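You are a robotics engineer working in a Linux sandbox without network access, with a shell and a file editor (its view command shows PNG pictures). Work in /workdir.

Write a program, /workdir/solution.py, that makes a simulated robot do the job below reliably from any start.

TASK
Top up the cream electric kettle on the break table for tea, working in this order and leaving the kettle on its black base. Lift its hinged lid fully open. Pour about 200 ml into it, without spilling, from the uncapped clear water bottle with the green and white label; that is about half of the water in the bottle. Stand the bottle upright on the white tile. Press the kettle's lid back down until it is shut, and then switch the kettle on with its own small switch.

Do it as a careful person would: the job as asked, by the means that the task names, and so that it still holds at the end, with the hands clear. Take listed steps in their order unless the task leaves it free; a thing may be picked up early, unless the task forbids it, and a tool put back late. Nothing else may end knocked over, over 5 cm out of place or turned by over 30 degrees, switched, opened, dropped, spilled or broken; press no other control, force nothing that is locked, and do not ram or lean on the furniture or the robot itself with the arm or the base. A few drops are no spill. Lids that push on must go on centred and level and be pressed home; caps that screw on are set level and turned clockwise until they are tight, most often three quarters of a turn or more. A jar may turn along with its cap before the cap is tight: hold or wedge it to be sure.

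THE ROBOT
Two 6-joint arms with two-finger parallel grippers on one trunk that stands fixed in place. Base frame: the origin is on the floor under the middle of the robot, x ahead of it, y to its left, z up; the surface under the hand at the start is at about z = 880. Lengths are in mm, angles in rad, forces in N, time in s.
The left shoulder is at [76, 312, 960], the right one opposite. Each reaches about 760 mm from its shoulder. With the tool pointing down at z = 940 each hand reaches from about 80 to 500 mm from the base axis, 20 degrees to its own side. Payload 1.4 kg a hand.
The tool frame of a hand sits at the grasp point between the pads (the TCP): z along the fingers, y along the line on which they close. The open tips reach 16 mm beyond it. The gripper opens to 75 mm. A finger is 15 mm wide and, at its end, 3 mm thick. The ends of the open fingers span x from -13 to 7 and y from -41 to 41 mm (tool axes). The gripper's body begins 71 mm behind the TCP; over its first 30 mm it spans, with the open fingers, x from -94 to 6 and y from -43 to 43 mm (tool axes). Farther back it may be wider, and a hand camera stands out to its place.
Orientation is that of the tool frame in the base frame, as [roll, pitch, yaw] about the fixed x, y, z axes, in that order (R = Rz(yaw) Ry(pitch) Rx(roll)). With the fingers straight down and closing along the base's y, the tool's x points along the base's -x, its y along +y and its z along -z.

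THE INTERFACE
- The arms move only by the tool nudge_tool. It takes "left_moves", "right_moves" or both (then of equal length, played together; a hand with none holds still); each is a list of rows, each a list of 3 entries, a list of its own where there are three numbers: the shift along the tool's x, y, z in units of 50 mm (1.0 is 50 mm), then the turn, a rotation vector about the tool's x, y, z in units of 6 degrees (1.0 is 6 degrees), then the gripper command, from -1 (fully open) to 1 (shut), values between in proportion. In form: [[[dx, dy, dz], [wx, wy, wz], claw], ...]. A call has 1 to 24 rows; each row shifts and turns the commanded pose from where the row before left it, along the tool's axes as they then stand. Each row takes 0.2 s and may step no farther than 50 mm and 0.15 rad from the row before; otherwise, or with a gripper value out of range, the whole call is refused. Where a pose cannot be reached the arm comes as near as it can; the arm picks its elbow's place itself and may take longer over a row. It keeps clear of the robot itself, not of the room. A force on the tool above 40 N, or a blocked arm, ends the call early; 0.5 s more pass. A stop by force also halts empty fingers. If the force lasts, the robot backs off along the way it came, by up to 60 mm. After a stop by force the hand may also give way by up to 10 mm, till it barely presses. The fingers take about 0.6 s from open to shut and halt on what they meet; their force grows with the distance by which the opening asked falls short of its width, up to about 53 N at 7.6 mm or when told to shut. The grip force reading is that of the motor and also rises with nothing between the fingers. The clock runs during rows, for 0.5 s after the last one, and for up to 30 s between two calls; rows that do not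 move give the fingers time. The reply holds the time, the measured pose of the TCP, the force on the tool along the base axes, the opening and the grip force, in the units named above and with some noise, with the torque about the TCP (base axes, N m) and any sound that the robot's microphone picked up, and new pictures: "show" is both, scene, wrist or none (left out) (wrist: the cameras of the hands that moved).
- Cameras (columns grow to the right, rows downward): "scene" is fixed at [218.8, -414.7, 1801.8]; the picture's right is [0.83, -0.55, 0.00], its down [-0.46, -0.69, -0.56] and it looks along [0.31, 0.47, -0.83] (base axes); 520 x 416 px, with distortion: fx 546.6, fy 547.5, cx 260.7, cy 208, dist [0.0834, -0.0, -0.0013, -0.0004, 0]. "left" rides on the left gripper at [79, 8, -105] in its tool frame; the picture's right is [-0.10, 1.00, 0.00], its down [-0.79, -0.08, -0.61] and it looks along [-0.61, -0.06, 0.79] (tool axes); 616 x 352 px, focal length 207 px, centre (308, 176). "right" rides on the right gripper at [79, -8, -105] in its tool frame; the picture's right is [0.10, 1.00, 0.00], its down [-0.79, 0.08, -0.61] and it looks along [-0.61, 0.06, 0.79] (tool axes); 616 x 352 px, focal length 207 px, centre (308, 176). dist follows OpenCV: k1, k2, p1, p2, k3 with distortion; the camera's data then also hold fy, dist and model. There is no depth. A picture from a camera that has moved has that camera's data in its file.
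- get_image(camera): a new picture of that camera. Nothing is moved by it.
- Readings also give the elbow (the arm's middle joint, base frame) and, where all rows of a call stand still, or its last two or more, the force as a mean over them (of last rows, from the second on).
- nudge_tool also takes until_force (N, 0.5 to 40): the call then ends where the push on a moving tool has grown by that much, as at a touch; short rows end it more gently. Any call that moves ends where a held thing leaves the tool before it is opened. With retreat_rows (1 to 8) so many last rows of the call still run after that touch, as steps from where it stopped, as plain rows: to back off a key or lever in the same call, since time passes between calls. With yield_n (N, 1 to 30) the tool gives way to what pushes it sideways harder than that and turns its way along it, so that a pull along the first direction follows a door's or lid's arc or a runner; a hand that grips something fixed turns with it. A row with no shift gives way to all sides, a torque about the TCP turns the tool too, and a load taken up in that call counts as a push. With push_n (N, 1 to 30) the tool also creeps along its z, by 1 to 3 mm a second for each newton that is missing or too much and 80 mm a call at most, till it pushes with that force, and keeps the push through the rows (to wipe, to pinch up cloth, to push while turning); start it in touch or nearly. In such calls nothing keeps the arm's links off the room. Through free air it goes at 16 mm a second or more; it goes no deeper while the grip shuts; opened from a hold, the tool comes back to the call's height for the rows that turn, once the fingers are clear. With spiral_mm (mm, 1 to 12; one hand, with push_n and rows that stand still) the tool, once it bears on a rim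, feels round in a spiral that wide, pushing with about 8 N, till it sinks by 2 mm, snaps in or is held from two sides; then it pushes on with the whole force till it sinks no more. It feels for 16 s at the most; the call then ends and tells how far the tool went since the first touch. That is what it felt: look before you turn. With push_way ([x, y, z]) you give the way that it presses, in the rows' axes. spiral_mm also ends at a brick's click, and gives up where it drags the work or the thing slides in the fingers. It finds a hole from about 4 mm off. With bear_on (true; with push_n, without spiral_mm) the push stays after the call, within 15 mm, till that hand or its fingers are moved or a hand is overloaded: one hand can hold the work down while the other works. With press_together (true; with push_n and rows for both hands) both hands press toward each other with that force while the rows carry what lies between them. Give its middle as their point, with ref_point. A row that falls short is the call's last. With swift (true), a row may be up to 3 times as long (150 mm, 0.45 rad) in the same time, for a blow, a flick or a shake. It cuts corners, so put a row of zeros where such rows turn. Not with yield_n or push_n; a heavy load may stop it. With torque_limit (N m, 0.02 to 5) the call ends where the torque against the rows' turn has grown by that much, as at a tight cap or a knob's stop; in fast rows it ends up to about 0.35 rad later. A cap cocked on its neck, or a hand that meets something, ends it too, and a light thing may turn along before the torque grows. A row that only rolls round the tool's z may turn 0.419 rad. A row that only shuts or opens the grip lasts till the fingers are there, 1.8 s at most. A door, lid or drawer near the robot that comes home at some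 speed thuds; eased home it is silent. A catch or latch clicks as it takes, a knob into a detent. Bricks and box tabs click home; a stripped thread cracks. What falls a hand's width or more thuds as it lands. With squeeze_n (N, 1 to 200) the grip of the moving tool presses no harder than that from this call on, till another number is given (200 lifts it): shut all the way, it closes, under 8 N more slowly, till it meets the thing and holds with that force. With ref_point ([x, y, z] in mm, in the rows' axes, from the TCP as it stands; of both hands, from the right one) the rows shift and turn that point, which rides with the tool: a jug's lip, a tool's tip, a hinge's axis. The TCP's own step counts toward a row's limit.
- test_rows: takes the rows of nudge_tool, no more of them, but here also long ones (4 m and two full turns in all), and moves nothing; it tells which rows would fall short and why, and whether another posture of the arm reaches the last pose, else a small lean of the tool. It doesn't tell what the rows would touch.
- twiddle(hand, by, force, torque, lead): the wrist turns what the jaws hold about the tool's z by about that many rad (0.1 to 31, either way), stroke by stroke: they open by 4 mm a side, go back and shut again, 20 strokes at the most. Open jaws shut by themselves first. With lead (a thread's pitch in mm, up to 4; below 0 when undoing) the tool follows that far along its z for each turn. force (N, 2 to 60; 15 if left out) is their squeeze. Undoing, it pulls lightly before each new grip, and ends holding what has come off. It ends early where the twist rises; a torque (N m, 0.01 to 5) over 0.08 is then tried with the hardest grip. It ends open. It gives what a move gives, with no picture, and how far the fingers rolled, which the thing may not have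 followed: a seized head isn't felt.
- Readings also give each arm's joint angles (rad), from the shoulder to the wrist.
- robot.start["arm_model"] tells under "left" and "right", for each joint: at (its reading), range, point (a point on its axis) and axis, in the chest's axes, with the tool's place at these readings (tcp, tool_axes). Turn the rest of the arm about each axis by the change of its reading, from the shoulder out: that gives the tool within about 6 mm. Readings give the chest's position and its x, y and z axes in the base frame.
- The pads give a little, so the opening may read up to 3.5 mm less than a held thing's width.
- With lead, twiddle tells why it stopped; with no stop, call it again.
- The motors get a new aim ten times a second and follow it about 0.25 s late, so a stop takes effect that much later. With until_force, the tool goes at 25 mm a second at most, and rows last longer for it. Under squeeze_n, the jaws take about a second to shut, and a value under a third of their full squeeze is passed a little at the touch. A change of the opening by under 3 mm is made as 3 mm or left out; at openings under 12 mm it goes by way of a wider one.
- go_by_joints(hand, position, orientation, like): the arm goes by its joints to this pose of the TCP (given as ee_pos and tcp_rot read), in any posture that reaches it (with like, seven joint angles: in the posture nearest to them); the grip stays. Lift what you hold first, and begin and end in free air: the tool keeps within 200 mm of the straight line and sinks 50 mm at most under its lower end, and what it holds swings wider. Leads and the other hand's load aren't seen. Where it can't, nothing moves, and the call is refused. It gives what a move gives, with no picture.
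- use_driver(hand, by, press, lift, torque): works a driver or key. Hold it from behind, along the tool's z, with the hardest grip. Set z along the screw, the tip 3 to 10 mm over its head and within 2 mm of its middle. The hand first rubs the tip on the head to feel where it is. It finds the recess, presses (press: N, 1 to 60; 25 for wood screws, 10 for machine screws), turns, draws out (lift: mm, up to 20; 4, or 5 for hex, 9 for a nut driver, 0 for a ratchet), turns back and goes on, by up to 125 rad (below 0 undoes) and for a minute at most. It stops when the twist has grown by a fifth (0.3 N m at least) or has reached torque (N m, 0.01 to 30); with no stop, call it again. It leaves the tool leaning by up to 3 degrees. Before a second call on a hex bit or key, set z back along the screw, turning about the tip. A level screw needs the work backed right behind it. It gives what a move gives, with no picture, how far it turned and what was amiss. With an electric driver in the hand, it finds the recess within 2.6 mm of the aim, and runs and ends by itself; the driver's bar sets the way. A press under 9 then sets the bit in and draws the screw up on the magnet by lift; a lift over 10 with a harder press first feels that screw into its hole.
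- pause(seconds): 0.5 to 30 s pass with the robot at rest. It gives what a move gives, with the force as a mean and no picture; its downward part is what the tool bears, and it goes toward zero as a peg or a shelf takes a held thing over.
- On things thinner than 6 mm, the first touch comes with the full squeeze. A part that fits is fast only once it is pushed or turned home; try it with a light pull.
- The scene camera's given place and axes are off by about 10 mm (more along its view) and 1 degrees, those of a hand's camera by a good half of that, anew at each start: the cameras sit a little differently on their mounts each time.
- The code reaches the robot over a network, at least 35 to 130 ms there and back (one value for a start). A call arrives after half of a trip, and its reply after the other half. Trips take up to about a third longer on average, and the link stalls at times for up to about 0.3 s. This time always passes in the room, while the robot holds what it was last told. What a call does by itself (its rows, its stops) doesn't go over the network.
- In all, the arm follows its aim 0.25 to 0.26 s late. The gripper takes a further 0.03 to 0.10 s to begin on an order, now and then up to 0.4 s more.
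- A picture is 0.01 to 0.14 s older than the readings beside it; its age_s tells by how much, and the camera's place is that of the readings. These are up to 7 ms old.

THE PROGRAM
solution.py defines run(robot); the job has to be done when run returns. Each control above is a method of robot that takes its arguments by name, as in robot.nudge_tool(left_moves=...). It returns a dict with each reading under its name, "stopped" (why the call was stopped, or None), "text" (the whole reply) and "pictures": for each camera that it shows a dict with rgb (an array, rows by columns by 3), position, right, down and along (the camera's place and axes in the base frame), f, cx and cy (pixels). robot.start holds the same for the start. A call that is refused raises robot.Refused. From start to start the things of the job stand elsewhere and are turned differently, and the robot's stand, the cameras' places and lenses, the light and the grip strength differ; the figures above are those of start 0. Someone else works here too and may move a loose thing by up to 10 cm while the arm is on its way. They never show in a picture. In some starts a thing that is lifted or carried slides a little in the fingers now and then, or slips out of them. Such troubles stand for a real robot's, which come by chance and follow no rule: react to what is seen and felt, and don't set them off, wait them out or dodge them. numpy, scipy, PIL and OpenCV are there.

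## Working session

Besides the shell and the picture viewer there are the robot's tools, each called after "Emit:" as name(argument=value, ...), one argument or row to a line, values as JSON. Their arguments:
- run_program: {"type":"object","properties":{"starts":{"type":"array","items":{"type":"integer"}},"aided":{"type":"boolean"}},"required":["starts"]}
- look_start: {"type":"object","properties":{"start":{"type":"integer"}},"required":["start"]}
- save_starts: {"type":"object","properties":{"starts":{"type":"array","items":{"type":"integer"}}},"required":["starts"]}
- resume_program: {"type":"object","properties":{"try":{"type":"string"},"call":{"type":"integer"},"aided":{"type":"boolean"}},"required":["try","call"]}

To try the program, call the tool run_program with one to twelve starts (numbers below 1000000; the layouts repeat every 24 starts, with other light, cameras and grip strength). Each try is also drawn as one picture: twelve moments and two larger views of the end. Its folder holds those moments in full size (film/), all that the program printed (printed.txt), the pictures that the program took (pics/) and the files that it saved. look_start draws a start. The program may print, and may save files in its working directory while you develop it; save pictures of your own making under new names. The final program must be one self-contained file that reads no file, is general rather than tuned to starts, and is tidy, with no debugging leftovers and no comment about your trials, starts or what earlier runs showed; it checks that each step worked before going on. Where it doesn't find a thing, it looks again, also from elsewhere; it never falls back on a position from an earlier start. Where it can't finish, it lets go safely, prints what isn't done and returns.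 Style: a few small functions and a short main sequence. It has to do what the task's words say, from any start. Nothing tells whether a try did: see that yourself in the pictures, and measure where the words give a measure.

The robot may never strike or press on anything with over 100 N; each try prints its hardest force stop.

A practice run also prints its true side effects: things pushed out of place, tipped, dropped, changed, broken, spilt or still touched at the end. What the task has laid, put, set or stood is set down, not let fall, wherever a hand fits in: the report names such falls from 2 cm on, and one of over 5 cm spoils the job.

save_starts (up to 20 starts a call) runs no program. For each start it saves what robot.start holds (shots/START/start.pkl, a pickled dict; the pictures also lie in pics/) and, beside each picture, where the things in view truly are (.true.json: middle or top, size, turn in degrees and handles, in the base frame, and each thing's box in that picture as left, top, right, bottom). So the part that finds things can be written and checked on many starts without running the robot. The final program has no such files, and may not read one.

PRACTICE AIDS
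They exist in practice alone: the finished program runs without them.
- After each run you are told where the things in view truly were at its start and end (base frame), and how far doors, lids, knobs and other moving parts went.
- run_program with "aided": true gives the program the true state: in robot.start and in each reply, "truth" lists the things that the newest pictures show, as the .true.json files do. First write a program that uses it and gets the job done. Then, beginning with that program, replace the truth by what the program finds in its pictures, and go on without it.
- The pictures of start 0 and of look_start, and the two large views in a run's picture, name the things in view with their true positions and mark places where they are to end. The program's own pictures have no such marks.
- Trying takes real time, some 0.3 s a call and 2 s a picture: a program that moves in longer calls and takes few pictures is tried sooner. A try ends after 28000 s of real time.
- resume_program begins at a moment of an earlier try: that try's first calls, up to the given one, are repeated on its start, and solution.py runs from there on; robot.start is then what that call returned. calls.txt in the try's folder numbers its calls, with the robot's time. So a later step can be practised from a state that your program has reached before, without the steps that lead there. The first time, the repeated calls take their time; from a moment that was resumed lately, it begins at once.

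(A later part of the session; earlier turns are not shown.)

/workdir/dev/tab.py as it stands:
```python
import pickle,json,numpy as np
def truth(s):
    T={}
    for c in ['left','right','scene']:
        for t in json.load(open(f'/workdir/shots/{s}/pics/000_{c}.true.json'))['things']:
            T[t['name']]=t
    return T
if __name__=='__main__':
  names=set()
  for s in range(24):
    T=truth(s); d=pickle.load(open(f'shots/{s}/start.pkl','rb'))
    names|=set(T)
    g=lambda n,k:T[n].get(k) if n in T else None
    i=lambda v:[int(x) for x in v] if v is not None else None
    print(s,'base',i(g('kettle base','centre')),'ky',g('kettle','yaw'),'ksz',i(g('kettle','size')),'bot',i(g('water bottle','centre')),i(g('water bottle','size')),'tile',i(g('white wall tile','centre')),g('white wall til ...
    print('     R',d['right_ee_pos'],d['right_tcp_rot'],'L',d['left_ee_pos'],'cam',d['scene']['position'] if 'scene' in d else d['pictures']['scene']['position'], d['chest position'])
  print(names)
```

View /workdir/v/m2.png

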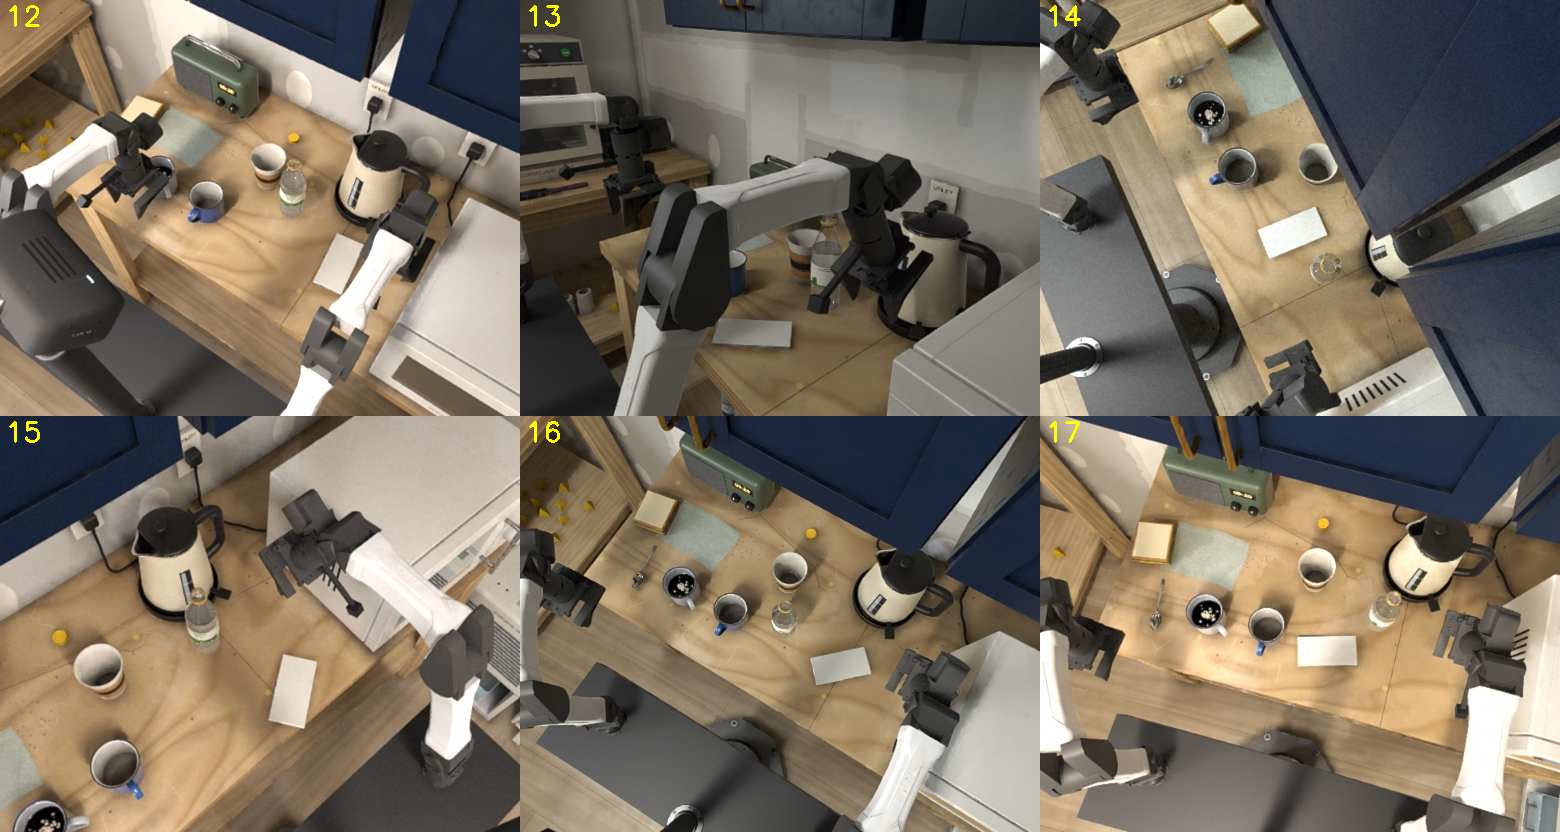

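View /workdir/v/m3.png

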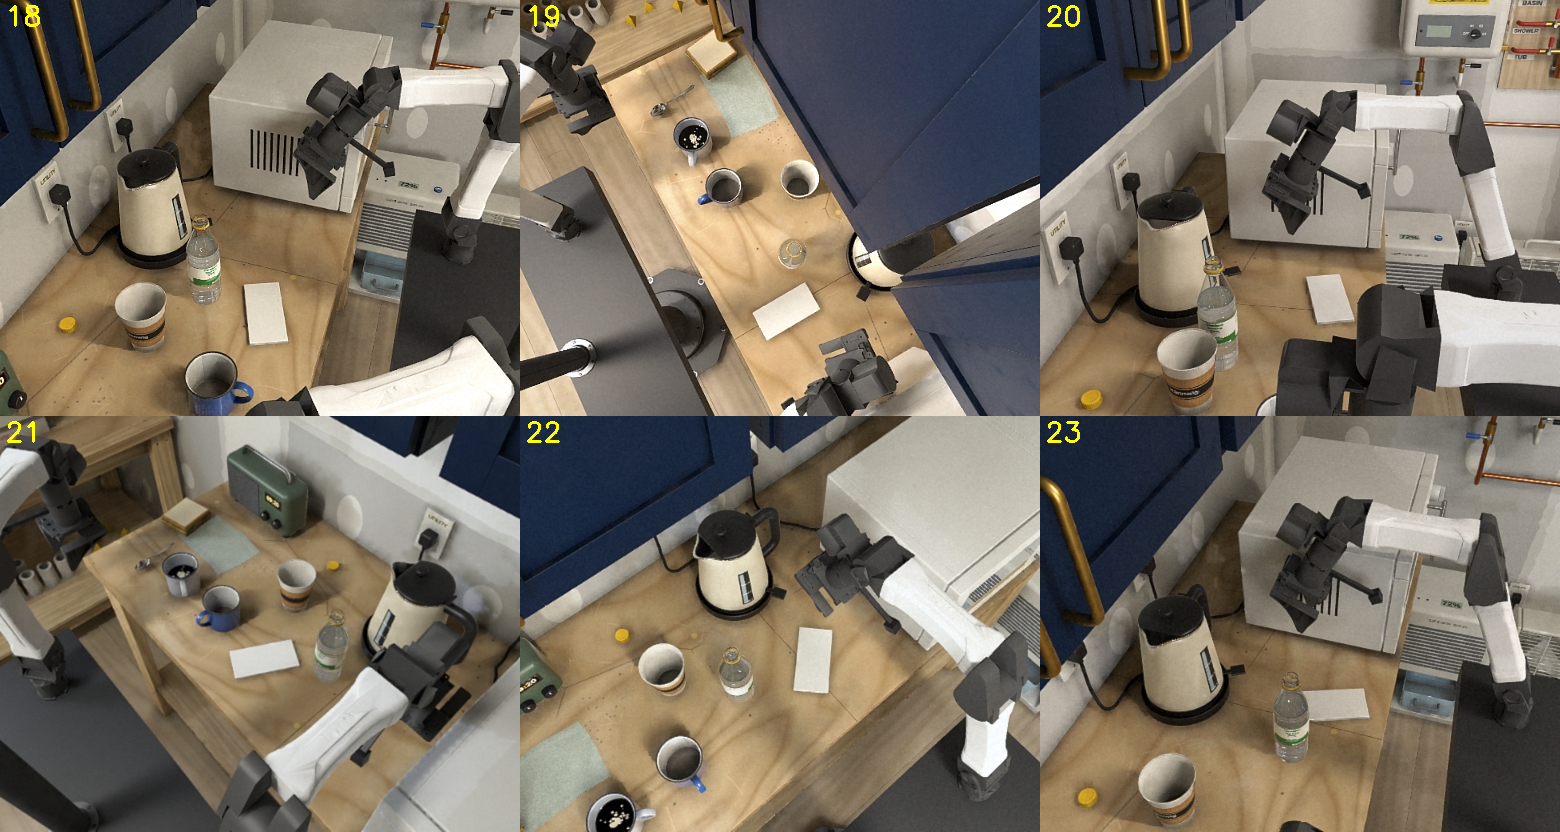

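```bash
cd /workdir; python3 - <<'E'
import sys; sys.path.insert(0,'dev')
from tab import *
for s in [1,2,7,11]:
    T=truth(s)
    for n,t in T.items():
        if s==1 or 'kettle' in n or 'bottle' in n: print(s,{k:v for k,v in t.items() if k!='box'})
E
```

```text
1 {'name': 'kettle lid', 'centre': [771.0, -205.0, 1095.0], 'handles': [[770.0, -189.0, 1118.0]], 'moves': 'turns', 'axis': [1.0, 0.0, 0.0], 'pivot': [770.0, -264.0, 1095.0], 'now': -0.0, 'shut_open': [0.0, 82.0]}
1 {'name': 'water bottle', 'centre': [456.0, -51.0, 986.0], 'size': [64.0, 64.0, 213.0], 'yaw': -117.0, 'tilt': 0, 'foot_top_z': [880.0, 1093.0]}
1 {'name': 'kettle', 'centre': [770.0, -233.0, 994.0], 'size': [219.0, 156.0, 196.0], 'yaw': -90.0, 'tilt': 0, 'foot_top_z': [896.0, 1092.0], 'handles': [[770.0, -327.0, 1009.0]]}
1 {'name': 'white wall tile', 'centre': [461.0, -257.0, 884.0], 'size': [150.0, 75.0, 8.0], 'yaw': -107.0, 'tilt': 0, 'foot_top_z': [880.0, 888.0]}
1 {'name': 'kettle switch', 'centre': [673.0, -258.0, 918.0], 'handles': [[669.0, -260.0, 922.0]], 'moves': 'turns', 'axis': [0.5, -0.87, 0.0], 'pivot': [707.0, -238.0, 918.0], 'now': 0.0, 'shut_open': [0.0, 14.0]}
1 {'name': 'enamel mug', 'centre': [490.0, 130.0, 920.0], 'size': [118.0, 86.0, 80.0], 'yaw': -180.0, 'tilt': 0, 'foot_top_z': [880.0, 960.0], 'handles': [[433.0, 130.0, 931.0]]}
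1 {'name': 'microwave door', 'centre': [378.0, -594.0, 1021.0], 'handles': [[326.0, -739.0, 1021.0]], 'moves': 'turns', 'axis': [0.0, 0.0, -1.0], 'pivot': [364.0, -422.0, 1015.0], 'now': 0.0, 'shut_open': [0.0, 100.0]}
1 {'name': 'ham sandwich', 'centre': [650.0, 480.0, 898.0], 'corners': [[608.0, 426.0, 886.0], [710.0, 442.0, 894.0], [692.0, 534.0, 911.0], [592.0, 516.0, 911.0]], 'top_z': 916.0}
1 {'name': 'paper cup', 'centre': [670.0, 50.0, 936.0], 'size': [90.0, 88.0, 112.0], 'yaw': -180.0, 'tilt': 0, 'foot_top_z': [880.0, 992.0]}
2 {'name': 'kettle lid', 'centre': [771.0, -205.0, 1095.0], 'handles': [[770.0, -189.0, 1118.0]], 'moves': 'turns', 'axis': [1.0, 0.0, 0.0], 'pivot': [770.0, -264.0, 1095.0], 'now': -0.0, 'shut_open': [0.0, 82.0]}
2 {'name': 'water bottle', 'centre': [623.0, -99.0, 986.0], 'size': [64.0, 64.0, 213.0], 'yaw': -51.0, 'tilt': 0, 'foot_top_z': [880.0, 1093.0]}
2 {'name': 'kettle', 'centre': [770.0, -233.0, 994.0], 'size': [219.0, 156.0, 196.0], 'yaw': -90.0, 'tilt': 0, 'foot_top_z': [896.0, 1092.0], 'handles': [[770.0, -327.0, 1009.0]]}
2 {'name': 'kettle switch', 'centre': [673.0, -258.0, 918.0], 'handles': [[669.0, -260.0, 922.0]], 'moves': 'turns', 'axis': [0.5, -0.87, 0.0], 'pivot': [707.0, -238.0, 918.0], 'now': 0.0, 'shut_open': [0.0, 14.0]}
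7 {'name': 'kettle lid', 'centre': [721.0, 45.0, 1095.0], 'handles': [[720.0, 61.0, 1118.0]], 'moves': 'turns', 'axis': [1.0, 0.0, 0.0], 'pivot': [720.0, -14.0, 1095.0], 'now': -0.0, 'shut_open': [0.0, 82.0]}
7 {'name': 'water bottle', 'centre': [554.0, 143.0, 986.0], 'size': [64.0, 64.0, 213.0], 'yaw': 84.0, 'tilt': 0, 'foot_top_z': [880.0, 1093.0]}
7 {'name': 'kettle', 'centre': [720.0, 17.0, 994.0], 'size': [219.0, 156.0, 196.0], 'yaw': -90.0, 'tilt': 0, 'foot_top_z': [896.0, 1092.0], 'handles': [[720.0, -77.0, 1009.0]]}
7 {'name': 'kettle switch', 'centre': [623.0, -8.0, 918.0], 'handles': [[619.0, -10.0, 922.0]], 'moves': 'turns', 'axis': [0.5, -0.87, 0.0], 'pivot': [657.0, 12.0, 918.0], 'now': 0.0, 'shut_open': [0.0, 14.0]}
11 {'name': 'kettle lid', 'centre': [721.0, -155.0, 1095.0], 'handles': [[720.0, -139.0, 1118.0]], 'moves': 'turns', 'axis': [1.0, 0.0, 0.0], 'pivot': [720.0, -214.0, 1095.0], 'now': -0.0, 'shut_open': [0.0, 82.0]}
11 {'name': 'water bottle', 'centre': [524.0, -68.0, 986.0], 'size': [64.0, 64.0, 213.0], 'yaw': -76.0, 'tilt': 0, 'foot_top_z': [880.0, 1093.0]}
11 {'name': 'kettle', 'centre': [720.0, -183.0, 994.0], 'size': [219.0, 156.0, 196.0], 'yaw': -90.0, 'tilt': 0, 'foot_top_z': [896.0, 1092.0], 'handles': [[720.0, -277.0, 1009.0]]}
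11 {'name': 'kettle switch', 'centre': [623.0, -208.0, 918.0], 'handles': [[619.0, -210.0, 922.0]], 'moves': 'turns', 'axis': [0.5, -0.87, 0.0], 'pivot': [657.0, -188.0, 918.0], 'now': 0.0, 'shut_open': [0.0, 14.0]}
11 {'name': 'kettle base', 'centre': [720.0, -152.0, 891.0], 'size': [179.0, 179.0, 23.0], 'yaw': -90.0, 'tilt': 0, 'foot_top_z': [880.0, 903.0]}
11 {'name': 'kettle cord', 'centre': [849.0, -94.0, 919.0], 'corners': [[820.0, -172.0, 888.0], [872.0, -60.0, 953.0], [853.0, -57.0, 890.0], [797.0, -170.0, 891.0]], 'top_z': 1019.0}
```

```bash
cd /workdir; cat > dev/kin.py <<'E'
import numpy as np, pickle
from scipy.spatial.transform import Rotation as Rot
from scipy.optimize import least_squares
J=[0,1,3,4,5,6]
def rv(v): return Rot.from_rotvec(v).as_matrix()
class Kin:
    def __init__(s,start,side):
        m=start['arm_model'][side]
        s.at=np.array(m['at'])[J]; s.rng=np.array(m['range'])[J]
        c=np.array(start['chest position'])
        s.pt=np.array(m['point'])[J]+c; s.ax=np.array(m['axis'])[J]; s.ax/=np.linalg.norm(s.ax,axis=1)[:,None]
        s.tcp=np.array(m['tcp'])+c; s.R=np.array(m['tool_axes']).T
    def fk(s,q,links=False):
        R=np.eye(3); t=np.zeros(3); P=[];A=[]
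        for i in range(6):
            P.append(R@s.pt[i]+t); A.append(R@s.ax[i])
            Ri=rv(s.ax[i]*(q[i]-s.at[i]))
            t=t+R@(s.pt[i]-Ri@s.pt[i]); R=R@Ri
        if links: return R@s.tcp+t,R@s.R,np.array(P),np.array(A)
        return R@s.tcp+t,R@s.R
    def ik(s,p,R,q0=None):
        q=np.array(q0 if q0 is not None else [0,0.5,2.0,0,1.57,0],float)
        for it in range(100):
            pp,RR,P,A=s.fk(q,True)
            e=np.r_[p-pp,200*Rot.from_matrix(R@RR.T).as_rotvec()]
            if np.linalg.norm(e)<0.01: break
            Jm=np.vstack([np.cross(A,pp-P).T,200*A.T])
            dq=Jm.T@np.linalg.solve(Jm@Jm.T+25*np.eye(6),e)
            dq*=min(1,0.3/np.abs(dq).max())
            q=np.clip(q+dq,s.rng[:,0],s.rng[:,1])
        return q,np.linalg.norm(e)
def toolR(yaw,pitch,roll=0):
    "yaw heading, pitch below horizontal, roll about z (deg)"
    y,p,r=np.radians([yaw,pitch,roll])
    z=np.array([np.cos(y)*np.cos(p),np.sin(y)*np.cos(p),-np.sin(p)]); yy=np.array([-np.sin(y),np.cos(y),0])
    return np.c_[np.cross(yy,z),yy,z]@rv([0,0,r])
if __name__=='__main__':
    np.set_printoptions(precision=2,suppress=True,linewidth=150)
    d=pickle.load(open('/workdir/shots/0/start.pkl','rb'))
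    for side in ['left','right']:
        k=Kin(d,side)
        print(side,k.fk(np.array(d[side+'_joint angles'])[J]),Rot.from_euler('xyz',d[side+'_tcp_rot']).as_matrix())
        p,R,P,A=k.fk([0,0,np.pi/2,0,np.pi/2,0],True); print(p,R,P,A,sep='\n')
    k=Kin(d,'right')
    for z in [930,980,1118,1170]:
      for pitch in [-15,0,15,30,45,60,75,90]:
        ok=[r for r in range(200,900,10) if k.ik(np.array([60+r,-300,z]),toolR(0,pitch))[1]<1]
        print(z,pitch,(ok[0],ok[-1]) if ok else None)
E
python3 dev/kin.py
```

```text
left (array([ 237.4 ,  463.26, 1034.93]), array([[-1.  , -0.  ,  0.  ],
       [-0.  ,  1.  ,  0.01],
       [-0.  ,  0.01, -1.  ]])) [[-1.   -0.    0.  ]
 [-0.    1.    0.01]
 [-0.    0.01 -1.  ]]
[ 565.34  299.92 1240.04]
[[ 0. -0.  1.]
 [ 0.  1.  0.]
 [-1.  0.  0.]]
[[  60.1   299.9   919.1 ]
 [  80.14  299.86  960.  ]
 [  80.1   299.87 1223.97]
 [ 325.1   299.85 1284.  ]
 [ 399.08  299.91 1323.54]
 [ 434.4   299.86 1284.04]]
[[ 0.  0. -1.]
 [ 0.  1.  0.]
 [ 0.  1. -0.]
 [ 0.  1. -0.]
 [-0. -0.  1.]
 [-1. -0. -0.]]
right (array([ 387.2 , -219.83, 1035.88]), array([[-0.88, -0.04,  0.47],
       [ 0.02,  0.99,  0.12],
       [-0.47,  0.12, -0.88]])) [[-0.88 -0.04  0.47]
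 [ 0.02  0.99  0.12]
 [-0.47  0.12 -0.88]]
[ 565.36 -300.06 1240.04]
[[-0. -0.  1.]
 [ 0.  1.  0.]
 [-1.  0.  0.]]
[[  60.1  -300.1   919.1 ]
 [  80.1  -300.11  960.  ]
 [  80.05 -300.1  1223.97]
 [ 325.06 -300.07 1284.  ]
 [ 399.07 -300.05 1323.58]
 [ 434.39 -300.04 1284.02]]
[[ 0.  0.  1.]
 [-0.  1.  0.]
 [-0.  1.  0.]
 [-0.  1.  0.]
 [ 0.  0. -1.]
 [ 1.  0.  0.]]
930 -15 (600, 770)
930 0 (390, 770)
930 15 (290, 750)
930 30 (200, 700)
930 45 (200, 640)
930 60 (200, 570)
930 75 (200, 510)
930 90 (200, 430)
980 -15 (550, 780)
980 0 (320, 770)
980 15 (210, 740)
980 30 (200, 690)
980 45 (200, 620)
980 60 (200, 550)
980 75 (200, 480)
980 90 (200, 380)
1118 -15 (220, 760)
1118 0 (200, 730)
1118 15 (200, 680)
1118 30 (200, 610)
1118 45 (200, 530)
1118 60 (200, 430)
1118 75 None
1118 90 None
1170 -15 (200, 740)
1170 0 (200, 710)
1170 15 (200, 650)
1170 30 (200, 570)
1170 45 (200, 470)
1170 60 None
1170 75 None
1170 90 None
```

```bash
cd /workdir; cat > dev/base0.py <<'E'
import numpy as np, pickle, cv2, time
from scipy.spatial.transform import Rotation as Rot
np.set_printoptions(precision=2,suppress=True,linewidth=150)
def rv(v): return Rot.from_rotvec(v).as_matrix()
def toolR(yaw,pitch,roll=0):
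    y,p,r=np.radians([yaw,pitch,roll])
    z=np.array([np.cos(y)*np.cos(p),np.sin(y)*np.cos(p),-np.sin(p)]); yy=np.array([-np.sin(y),np.cos(y),0])
    return np.c_[np.cross(yy,z),yy,z]@rv([0,0,r])
LOG=[]
def keep(r,tag):
    r=dict(r); r['tag']=tag; LOG.append(r); pickle.dump(LOG,open('log.pkl','wb'))
class Arm:
    def __init__(s,robot,side):
        s.robot=robot; s.side=side; s.read(robot.start); s.cp,s.cR=s.p.copy(),s.R.copy(); s.grip=-1
    def read(s,r):
        s.last=r; s.p=np.array(r[s.side+'_ee_pos']); s.R=Rot.from_euler('xyz',r[s.side+'_tcp_rot']).as_matrix()
    def rows(s,poses,step=30,turn=0.12):
        rows=[]
        for p,R in poses:
            p=np.array(p,float)
            w=Rot.from_matrix(s.cR.T@R).as_rotvec(); d=p-s.cp
            n=max(1,int(np.ceil(max(np.linalg.norm(d)/step,np.linalg.norm(w)/turn))))
            for i in range(n):
                rows.append([(s.cR.T@d/n/50).tolist(),(np.degrees(w)/n/6).tolist(),s.grip]); s.cR=s.cR@rv(w/n)
            s.cp=p
        return rows
    def go(s,poses,step=30,turn=0.12,show='none',tag='',**kw):
        rows=s.rows(poses,step,turn)
        for i in range(0,len(rows),24):
            r=s.robot.nudge_tool(**{s.side+'_moves':rows[i:i+24]},show=show if i+24>=len(rows) else 'none',**kw); s.read(r)
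            if r['stopped']: print('STOP',r['stopped'],r['text']); break
        print(tag,s.side,'t',r['t'],'cmd',s.cp,'err',s.p-s.cp,'rot',np.degrees(Rot.from_matrix(s.R@s.cR.T).as_rotvec()),'F',r[s.side+'_ft_force'],'M',r[s.side+'_moment'],'open',r[s.side+'_opening'],r[s.side+'_gripper_force'],'q',r[s.side+'_joint angles'])
        keep(r,tag)
        return r
E
cat dev/base0.py > solution.py; cat >> solution.py <<'E'
def run(robot):
    keep(robot.start,'start')
    R=Arm(robot,'right'); L=Arm(robot,'left')
    for i in range(3): r=R.go([(R.cp,R.cR)],tag='zero')
    print(r['text']); print(r.keys())
    R.go([([330,-220,1150],toolR(15,55))],show='both',tag='a')
    for i in range(2): R.go([(R.cp,R.cR)],tag='zero')
    L.go([([237,463,1150],toolR(43,60)),([380,200,1180],toolR(-25,45))],show='both',tag='l1')
    L.go([([560,130,1170],toolR(-45,30))],show='both',tag='l2')
    R.go([([450,-220,1170],toolR(20,40))],show='both',tag='b')
    R.go([([540,-200,1200],toolR(25,28))],show='both',tag='c')
    R.go([([560,-170,1230],toolR(15,10)),([640,-130,1215],toolR(15,8))],show='both',tag='d')
    R.go([([650,-110,1170],toolR(15,5))],show='both',tag='e')
    R.go([([520,-200,1200],toolR(15,20)),([400,-220,1100],toolR(25,25)),([450,-150,1010],toolR(30,20))],show='both',tag='f')
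    R.go([([510,-115,1000],toolR(30,20))],show='both',tag='g')
    R.go([([450,-150,1010],toolR(30,20)),([480,-210,1000],toolR(20,35)),([560,-190,970],toolR(25,35))],show='both',tag='h')
    r=robot.get_image(camera='left'); print(r.keys(), r['text'])
E
```

```text
(no output)
```

Emit:
run_program(
  starts=[0],
  aided=true,
)

```text
start 0: the program ran to its end; ended at 27 s after 16 calls; force stops 0; side effects: none; picture: runs/003_start0/film.png
truly, at the start (base frame, mm): kettle lid middle [721.0, -105.0, 1095.0], turned to -0.0 degrees (shut 0.0, open 82.0); water bottle middle [568.0, -82.0, 986.0], turned -78.0 degrees; kettle middle [720.0, -133.0, 994.0], turned -90.0 degrees; white wall tile middle [433.0, -68.0, 884.0], turned -130.0 degrees; kettle switch middle [623.0, -158.0, 918.0], turned to 0.0 degrees (shut 0.0, open 14.0); teaspoon middle [450.0, 520.0, 887.0], turned -170.0 degrees; enamel mug middle [440.0, 370.0, 920.0], turned -120.0 degrees; microwave door middle [328.0, -494.0, 1021.0], turned to 0.0 degrees (shut 0.0, open 100.0); enamel mug middle [440.0, 230.0, 920.0], turned -180.0 degrees; kettle base middle [720.0, -102.0, 891.0], turned -90.0 degrees; dish towel middle [613.0, 447.0, 881.0], its own corners [[543.0, 551.0, 881.0], [537.0, 354.0, 881.0], [675.0, 346.0, 881.0], [682.0, 543.0, 881.0]], 100% lying open; ham sandwich middle [600.0, 580.0, 898.0]; microwave cord middle [785.0, -330.0, 909.0]; paper cup middle [620.0, 150.0, 936.0], turned -180.0 degrees
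truly, at the end (base frame, mm): kettle lid middle [721.0, -105.0, 1095.0], turned to -0.0 degrees (shut 0.0, open 82.0); water bottle middle [568.0, -82.0, 986.0], turned -78.0 degrees; kettle middle [720.0, -133.0, 994.0], turned -90.0 degrees; white wall tile middle [433.0, -68.0, 884.0], turned -130.0 degrees; kettle switch middle [623.0, -158.0, 918.0], turned to 0.0 degrees (shut 0.0, open 14.0); kettle base middle [720.0, -102.0, 891.0], turned -90.0 degrees; paper cup middle [620.0, 150.0, 936.0], turned -180.0 degrees; microwave cord middle [785.0, -330.0, 909.0]; enamel mug middle [440.0, 230.0, 920.0], turned -180.0 degrees; kettle cord middle [849.0, -44.0, 919.0]; microwave plug middle [878.0, -280.0, 1050.0], turned -90.0 degrees; lid middle [780.0, 170.0, 886.0], turned -180.0 degrees; kettle plug middle [878.0, -10.0, 1050.0], turned -90.0 degrees; radio tuning knob middle [741.0, 351.0, 936.0], turned to 0.0 degrees (shut 0.0, open 270.0); enamel mug middle [440.0, 370.0, 920.0], turned -120.0 degrees; radio volume knob middle [741.0, 398.0, 936.0], turned to 0.0 degrees (shut 0.0, open 270.0)
truly, parts that move: kettle lid turns from 0 (shut) to 82 (open) degrees: -0 at the start, -0 to -0 on the way, -0 at the end; kettle switch turns from 0 (shut) to 14 (open) degrees: 0 at the start, 0 to 0 on the way, 0 at the end; microwave door turns from 0 (shut) to 100 (open) degrees: 0 at the start, 0 to 0 on the way, 0 at the end; radio tuning knob turns from 0 (shut) to 270 (open) degrees: 0 at the start, 0 to 0 on the way, 0 at the end; radio volume knob turns from 0 (shut) to 270 (open) degrees: 0 at the start, 0 to 0 on the way, 0 at the end
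gripper_force', 'right_joint angles', 'right_elbow', "right joints allow a turn about the tool's z of", 'chest position', 'chest axes', 'truth', 'pictures'])
a right t 4.2 cmd [ 330. -220. 1150.] err [ 2.4 -0.7 -3.4] rot [ 0.41  0.4  -0.24] F [2.5, -0.7, 2.1] M [0.07, 0.04, -0.02] open 74.9 0.1 q [0.284, -0.154, 0.0, 1.335, 1.354, 1.58, 0.028]
zero right t 5.1 cmd [ 330. -220. 1150.] err [ 2.3 -0.7 -3.2] rot [ 0.32  0.37 -0.3 ] F [0.9, -1.6, -1.4] M [0.04, -0.04, 0.0] open 74.9 0.0 q [0.284, -0.155, 0.0, 1.335, 1.354, 1.58, 0.026]
zero right t 5.9 cmd [ 330. -220. 1150.] err [ 2.3 -0.7 -3.2] rot [ 0.32  0.37 -0.25] F [1.7, -0.3, -0.3] M [0.06, 0.0, -0.04] open 74.9 0.1 q [0.284, -0.155, 0.0, 1.335, 1.354, 1.58, 0.026]
l1 left t 10.3 cmd [ 380.  200. 1180.] err [-2.5  1.3 -1.7] rot [0.14 0.46 0.67] F [-3.1, 1.8, -2.0] M [0.02, 0.12, 0.06] open 74.9 0.1 q [0.258, -0.077, 0.0, 1.213, 1.236, 1.454, -0.119]
l2 left t 12.4 cmd [ 560.  130. 1170.] err [-2.2 -1.2  3.5] rot [-0.02 -0.53  0.56] F [-8.1, 0.7, -6.8] M [0.03, -0.1, 0.06] open 74.9 0.0 q [0.206, 0.522, 0.0, 0.668, 0.972, 1.087, -0.311]
b right t 14.0 cmd [ 450. -220. 1170.] err [-4.3 -0.6 -2.3] rot [-0.07  0.93 -0.14] F [-6.7, 1.4, -6.6] M [0.02, -0.01, -0.1] open 74.9 0.0 q [0.154, 0.037, 0.0, 1.208, 1.049, 1.422, -0.124]
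c right t 15.4 cmd [ 540. -200. 1200.] err [-5.7 -0.6 -3.6] rot [ 0.07  0.8  -0.17] F [-7.0, 0.1, -7.1] M [-0.02, 0.06, -0.09] open 74.9 0.2 q [0.127, 0.264, 0.0, 0.974, 0.855, 1.302, -0.145]
d right t 17.6 cmd [ 640. -130. 1215.] err [-2.7 -2.1  2.7] rot [-0.25  0.06  0.14] F [4.4, 1.5, 4.3] M [-0.09, 0.13, 0.01] open 74.9 0.1 q [0.291, 0.459, 0.0, 0.953, 0.3, 1.599, 0.0]
e right t 18.6 cmd [ 650. -110. 1170.] err [-0.5 -2.7  4.2] rot [-0.18 -0.14  0.25] F [7.4, 0.9, 4.5] M [-0.1, 0.1, 0.08] open 74.9 0.0 q [0.323, 0.449, 0.0, 1.201, 0.007, 1.63, 0.002]
f right t 22.8 cmd [ 450. -150. 1010.] err [-0.9 -1.3  3.2] rot [-0.28 -0.32 -0.08] F [-2.3, -1.3, 1.4] M [-0.07, 0.02, 0.04] open 74.9 0.0 q [0.29, -0.192, 0.0, 2.335, -0.216, 1.356, -0.087]
g right t 24.0 cmd [ 510. -115. 1000.] err [-3.7 -2.4 -3.3] rot [-0.48  0.76 -0.09] F [-6.1, -2.5, -1.1] M [-0.02, 0.03, 0.04] open 74.9 0.0 q [0.335, 0.087, 0.0, 2.126, -0.272, 1.398, -0.068]
h right t 26.5 cmd [ 560. -190.  970.] err [-6.4  1.6 -2. ] rot [ 0.08  0.66 -0.18] F [-7.7, -0.7, -2.1] M [0.0, 0.0, -0.05] open 74.9 0.0 q [0.162, 0.297, 0.0, 1.787, 0.126, 1.347, -0.155]
dict_keys(['stopped', 'text', 'taken', 'truth', 'pictures']) taken
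```

```bash
cd /workdir/runs/003_start0; ls . pics film; head -40 printed.txt; cat calls.txt | head -20
```

```text
.:
calls.txt
film
film.png
log.pkl
pics
printed.txt
solution.py

film:
00_0s.png
01_4s.png
02_10s.png
03_12s.png
04_14s.png
05_15s.png
06_18s.png
07_19s.png
08_23s.png
09_24s.png
10_26s.png
11_27s.png

pics:
000_left.json
000_left.png
000_right.json
000_right.png
000_scene.json
000_scene.png
004_right.json
004_right.png
004_scene.json
004_scene.png
007_left.json
007_left.png
007_scene.json
007_scene.png
008_left.json
008_left.png
008_scene.json
008_scene.png
009_right.json
009_right.png
009_scene.json
009_scene.png
010_right.json
010_right.png
010_scene.json
010_scene.png
011_right.json
011_right.png
011_scene.json
011_scene.png
012_right.json
012_right.png
012_scene.json
012_scene.png
013_right.json
013_right.png
013_scene.json
013_scene.png
014_right.json
014_right.png
014_scene.json
014_scene.png
015_right.json
015_right.png
015_scene.json
015_scene.png
016_left.json
016_left.png
zero right t 0.8 cmd [ 387.4 -219.6 1035.8] err [0.  0.2 0. ] rot [0. 0. 0.] F [0.4, -0.3, 0.1] M [0.01, 0.02, 0.0] open 74.9 0.1 q [0.202, -0.037, 0.0, 1.676, 1.0, 1.545, 0.199]
zero right t 1.6 cmd [ 387.4 -219.6 1035.8] err [0.  0.2 0. ] rot [0. 0. 0.] F [-0.3, 0.3, -0.3] M [0.0, 0.01, 0.02] open 74.9 0.2 q [0.202, -0.037, 0.0, 1.676, 1.0, 1.545, 0.199]
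zero right t 2.4 cmd [ 387.4 -219.6 1035.8] err [0.  0.2 0. ] rot [0. 0. 0.] F [-0.5, 0.1, -0.7] M [0.03, 0.0, 0.02] open 74.9 0.1 q [0.202, -0.037, 0.0, 1.676, 1.0, 1.545, 0.199]
t: 2.4
left_ee_pos: [237.1, 463.0, 1034.7]
left_tcp_rot: [3.131, 0.002, -3.138]
left_ft_force: [0.1, 0.6, 0.5]
left_mean force: [0.19, -0.34, -0.34]
left_moment: [0.02, -0.03, 0.0]
left_opening: 74.9
left_gripper_force: 0.1
left_joint angles: [-0.632, 0.023, 0.0, 1.583, 1.527, 1.578, -0.628]
left_elbow: [80.9, 315.1, 1224.1]
right_ee_pos: [387.4, -219.4, 1035.8]
right_tcp_rot: [3.007, 0.487, 3.117]
right_ft_force: [-0.5, 0.1, -0.7]
right_mean force: [-0.08, 0.02, 0.19]
right_moment: [0.03, 0.0, 0.02]
right_opening: 74.9
right_gripper_force: 0.1
right_joint angles: [0.202, -0.037, 0.0, 1.676, 1.0, 1.545, 0.199]
right_elbow: [70.0, -298.0, 1223.9]
right joints allow a turn about the tool's z of: [1.92, -2.269]
chest position: [0.1, -0.1, 960.0]
chest axes: [[1.0, 0.0, 0.0], [0.0, 1.0, 0.0], [0.0, 0.0, 1.0]]
dict_keys(['stopped', 'text', 't', 'left_ee_pos', 'left_tcp_rot', 'left_ft_force', 'left_mean force', 'left_moment', 'left_opening', 'left_gripper_force', 'left_joint angles', 'left_elbow', 'right_ee_pos', 'right_tcp_rot', 'right_ft_force', 'right_mean force', 'right_moment', 'right_opening', 'right_gripper_force', 'right_joint angles', 'right_elbow', "right joints allow a turn about the tool's z of", 'chest position', 'chest axes', 'truth', 'pictures'])
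a right t 4.2 cmd [ 330. -220. 1150.] err [ 2.4 -0.7 -3.4] rot [ 0.41  0.4  -0.24] F [2.5, -0.7, 2.1] M [0.07, 0.04, -0.02] open 74.9 0.1 q [0.284, -0.154, 0.0, 1.335, 1.354, 1.58, 0.028]
zero right t 5.1 cmd [ 330. -220. 1150.] err [ 2.3 -0.7 -3.2] rot [ 0.32  0.37 -0.3 ] F [0.9, -1.6, -1.4] M [0.04, -0.04, 0.0] open 74.9 0.0 q [0.284, -0.155, 0.0, 1.335, 1.354, 1.58, 0.026]
zero right t 5.9 cmd [ 330. -220. 1150.] err [ 2.3 -0.7 -3.2] rot [ 0.32  0.37 -0.25] F [1.7, -0.3, -0.3] M [0.06, 0.0, -0.04] open 74.9 0.1 q [0.284, -0.155, 0.0, 1.335, 1.354, 1.58, 0.026]
l1 left t 10.3 cmd [ 380.  200. 1180.] err [-2.5  1.3 -1.7] rot [0.14 0.46 0.67] F [-3.1, 1.8, -2.0] M [0.02, 0.12, 0.06] open 74.9 0.1 q [0.258, -0.077, 0.0, 1.213, 1.236, 1.454, -0.119]
l2 left t 12.4 cmd [ 560.  130. 1170.] err [-2.2 -1.2  3.5] rot [-0.02 -0.53  0.56] F [-8.1, 0.7, -6.8] M [0.03, -0.1, 0.06] open 74.9 0.0 q [0.206, 0.522, 0.0, 0.668, 0.972, 1.087, -0.311]
b right t 14.0 cmd [ 450. -220. 1170.] err [-4.3 -0.6 -2.3] rot [-0.07  0.93 -0.14] F [-6.7, 1.4, -6.6] M [0.02, -0.01, -0.1] open 74.9 0.0 q [0.154, 0.037, 0.0, 1.208, 1.049, 1.422, -0.124]
c right t 15.4 cmd [ 540. -200. 1200.] err [-5.7 -0.6 -3.6] rot [ 0.07  0.8  -0.17] F [-7.0, 0.1, -7.1] M [-0.02, 0.06, -0.09] open 74.9 0.2 q [0.127, 0.264, 0.0, 0.974, 0.855, 1.302, -0.145]
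d right t 17.6 cmd [ 640. -130. 1215.] err [-2.7 -2.1  2.7] rot [-0.25  0.06  0.14] F [4.4, 1.5, 4.3] M [-0.09, 0.13, 0.01] open 74.9 0.1 q [0.291, 0.459, 0.0, 0.953, 0.3, 1.599, 0.0]
e right t 18.6 cmd [ 650. -110. 1170.] err [-0.5 -2.7  4.2] rot [-0.18 -0.14  0.25] F [7.4, 0.9, 4.5] M [-0.1, 0.1, 0.08] open 74.9 0.0 q [0.323, 0.449, 0.0, 1.201, 0.007, 1.63, 0.002]
f right t 22.8 cmd [ 450. -150. 1010.] err [-0.9 -1.3  3.2] rot [-0.28 -0.32 -0.08] F [-2.3, -1.3, 1.4] M [-0.07, 0.02, 0.04] open 74.9 0.0 q [0.29, -0.192, 0.0, 2.335, -0.216, 1.356, -0.087]
g right t 24.0 cmd [ 510. -115. 1000.] err [-3.7 -2.4 -3.3] rot [-0.48  0.76 -0.09] F [-6.1, -2.5, -1.1] M [-0.02, 0.03, 0.04] open 74.9 0.0 q [0.335, 0.087, 0.0, 2.126, -0.272, 1.398, -0.068]
h right t 26.5 cmd [ 560. -190.  970.] err [-6.4  1.6 -2. ] rot [ 0.08  0.66 -0.18] F [-7.7, -0.7, -2.1] M [0.0, 0.0, -0.05] open 74.9 0.0 q [0.162, 0.297, 0.0, 1.787, 0.126, 1.347, -0.155]
dict_keys(['stopped', 'text', 'taken', 'truth', 'pictures']) taken
1 0.8 s nudge_tool
2 1.6 s nudge_tool
3 2.4 s nudge_tool
4 4.2 s nudge_tool
5 5.1 s nudge_tool
6 5.9 s nudge_tool
7 10.3 s nudge_tool
8 12.4 s nudge_tool
9 14.0 s nudge_tool
10 15.4 s nudge_tool
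11 17.6 s nudge_tool
12 18.6 s nudge_tool
13 22.8 s nudge_tool
14 24.0 s nudge_tool
15 26.5 s nudge_tool
16 26.6 s get_image
```

```bash
cd /workdir; cat > dev/sheet.py <<'E'
"sheet.py out cols scale files... (hand pictures are turned upright)"
import sys,cv2,numpy as np,os
def sheet(ims,out,cols):
    h=max(i.shape[0] for i in ims); w=max(i.shape[1] for i in ims)
    ims=[cv2.copyMakeBorder(i,0,h-i.shape[0],0,w-i.shape[1],0) for i in ims]
    while len(ims)%cols: ims.append(np.zeros_like(ims[0]))
    cv2.imwrite(out,np.vstack([np.hstack(ims[i:i+cols]) for i in range(0,len(ims),cols)]))
if __name__=='__main__':
    out,cols,sc=sys.argv[1],int(sys.argv[2]),float(sys.argv[3]); ims=[]
    for f in sys.argv[4:]:
        im=cv2.imread(f)
        if 'left' in f or 'right' in f: im=cv2.rotate(im,cv2.ROTATE_180)
        im=cv2.resize(im,None,fx=sc,fy=sc,interpolation=cv2.INTER_CUBIC if sc>1 else cv2.INTER_AREA)
        cv2.putText(im,os.path.basename(f)[:-4],(3,14),0,0.5,(0,255,255),1); ims.append(im)
    sheet(ims,out,cols)
E
P=runs/003_start0/pics; python3 dev/sheet.py v/a.png 2 1.3 $P/004_right.png $P/007_left.png $P/008_left.png $P/009_right.png $P/010_right.png $P/011_right.png;  python3 dev/sheet.py v/b.png 2 1.3 $P/012_right.png $P/013_right.png $P/014_right.png $P/015_right.png
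```

```text
(no output)
```

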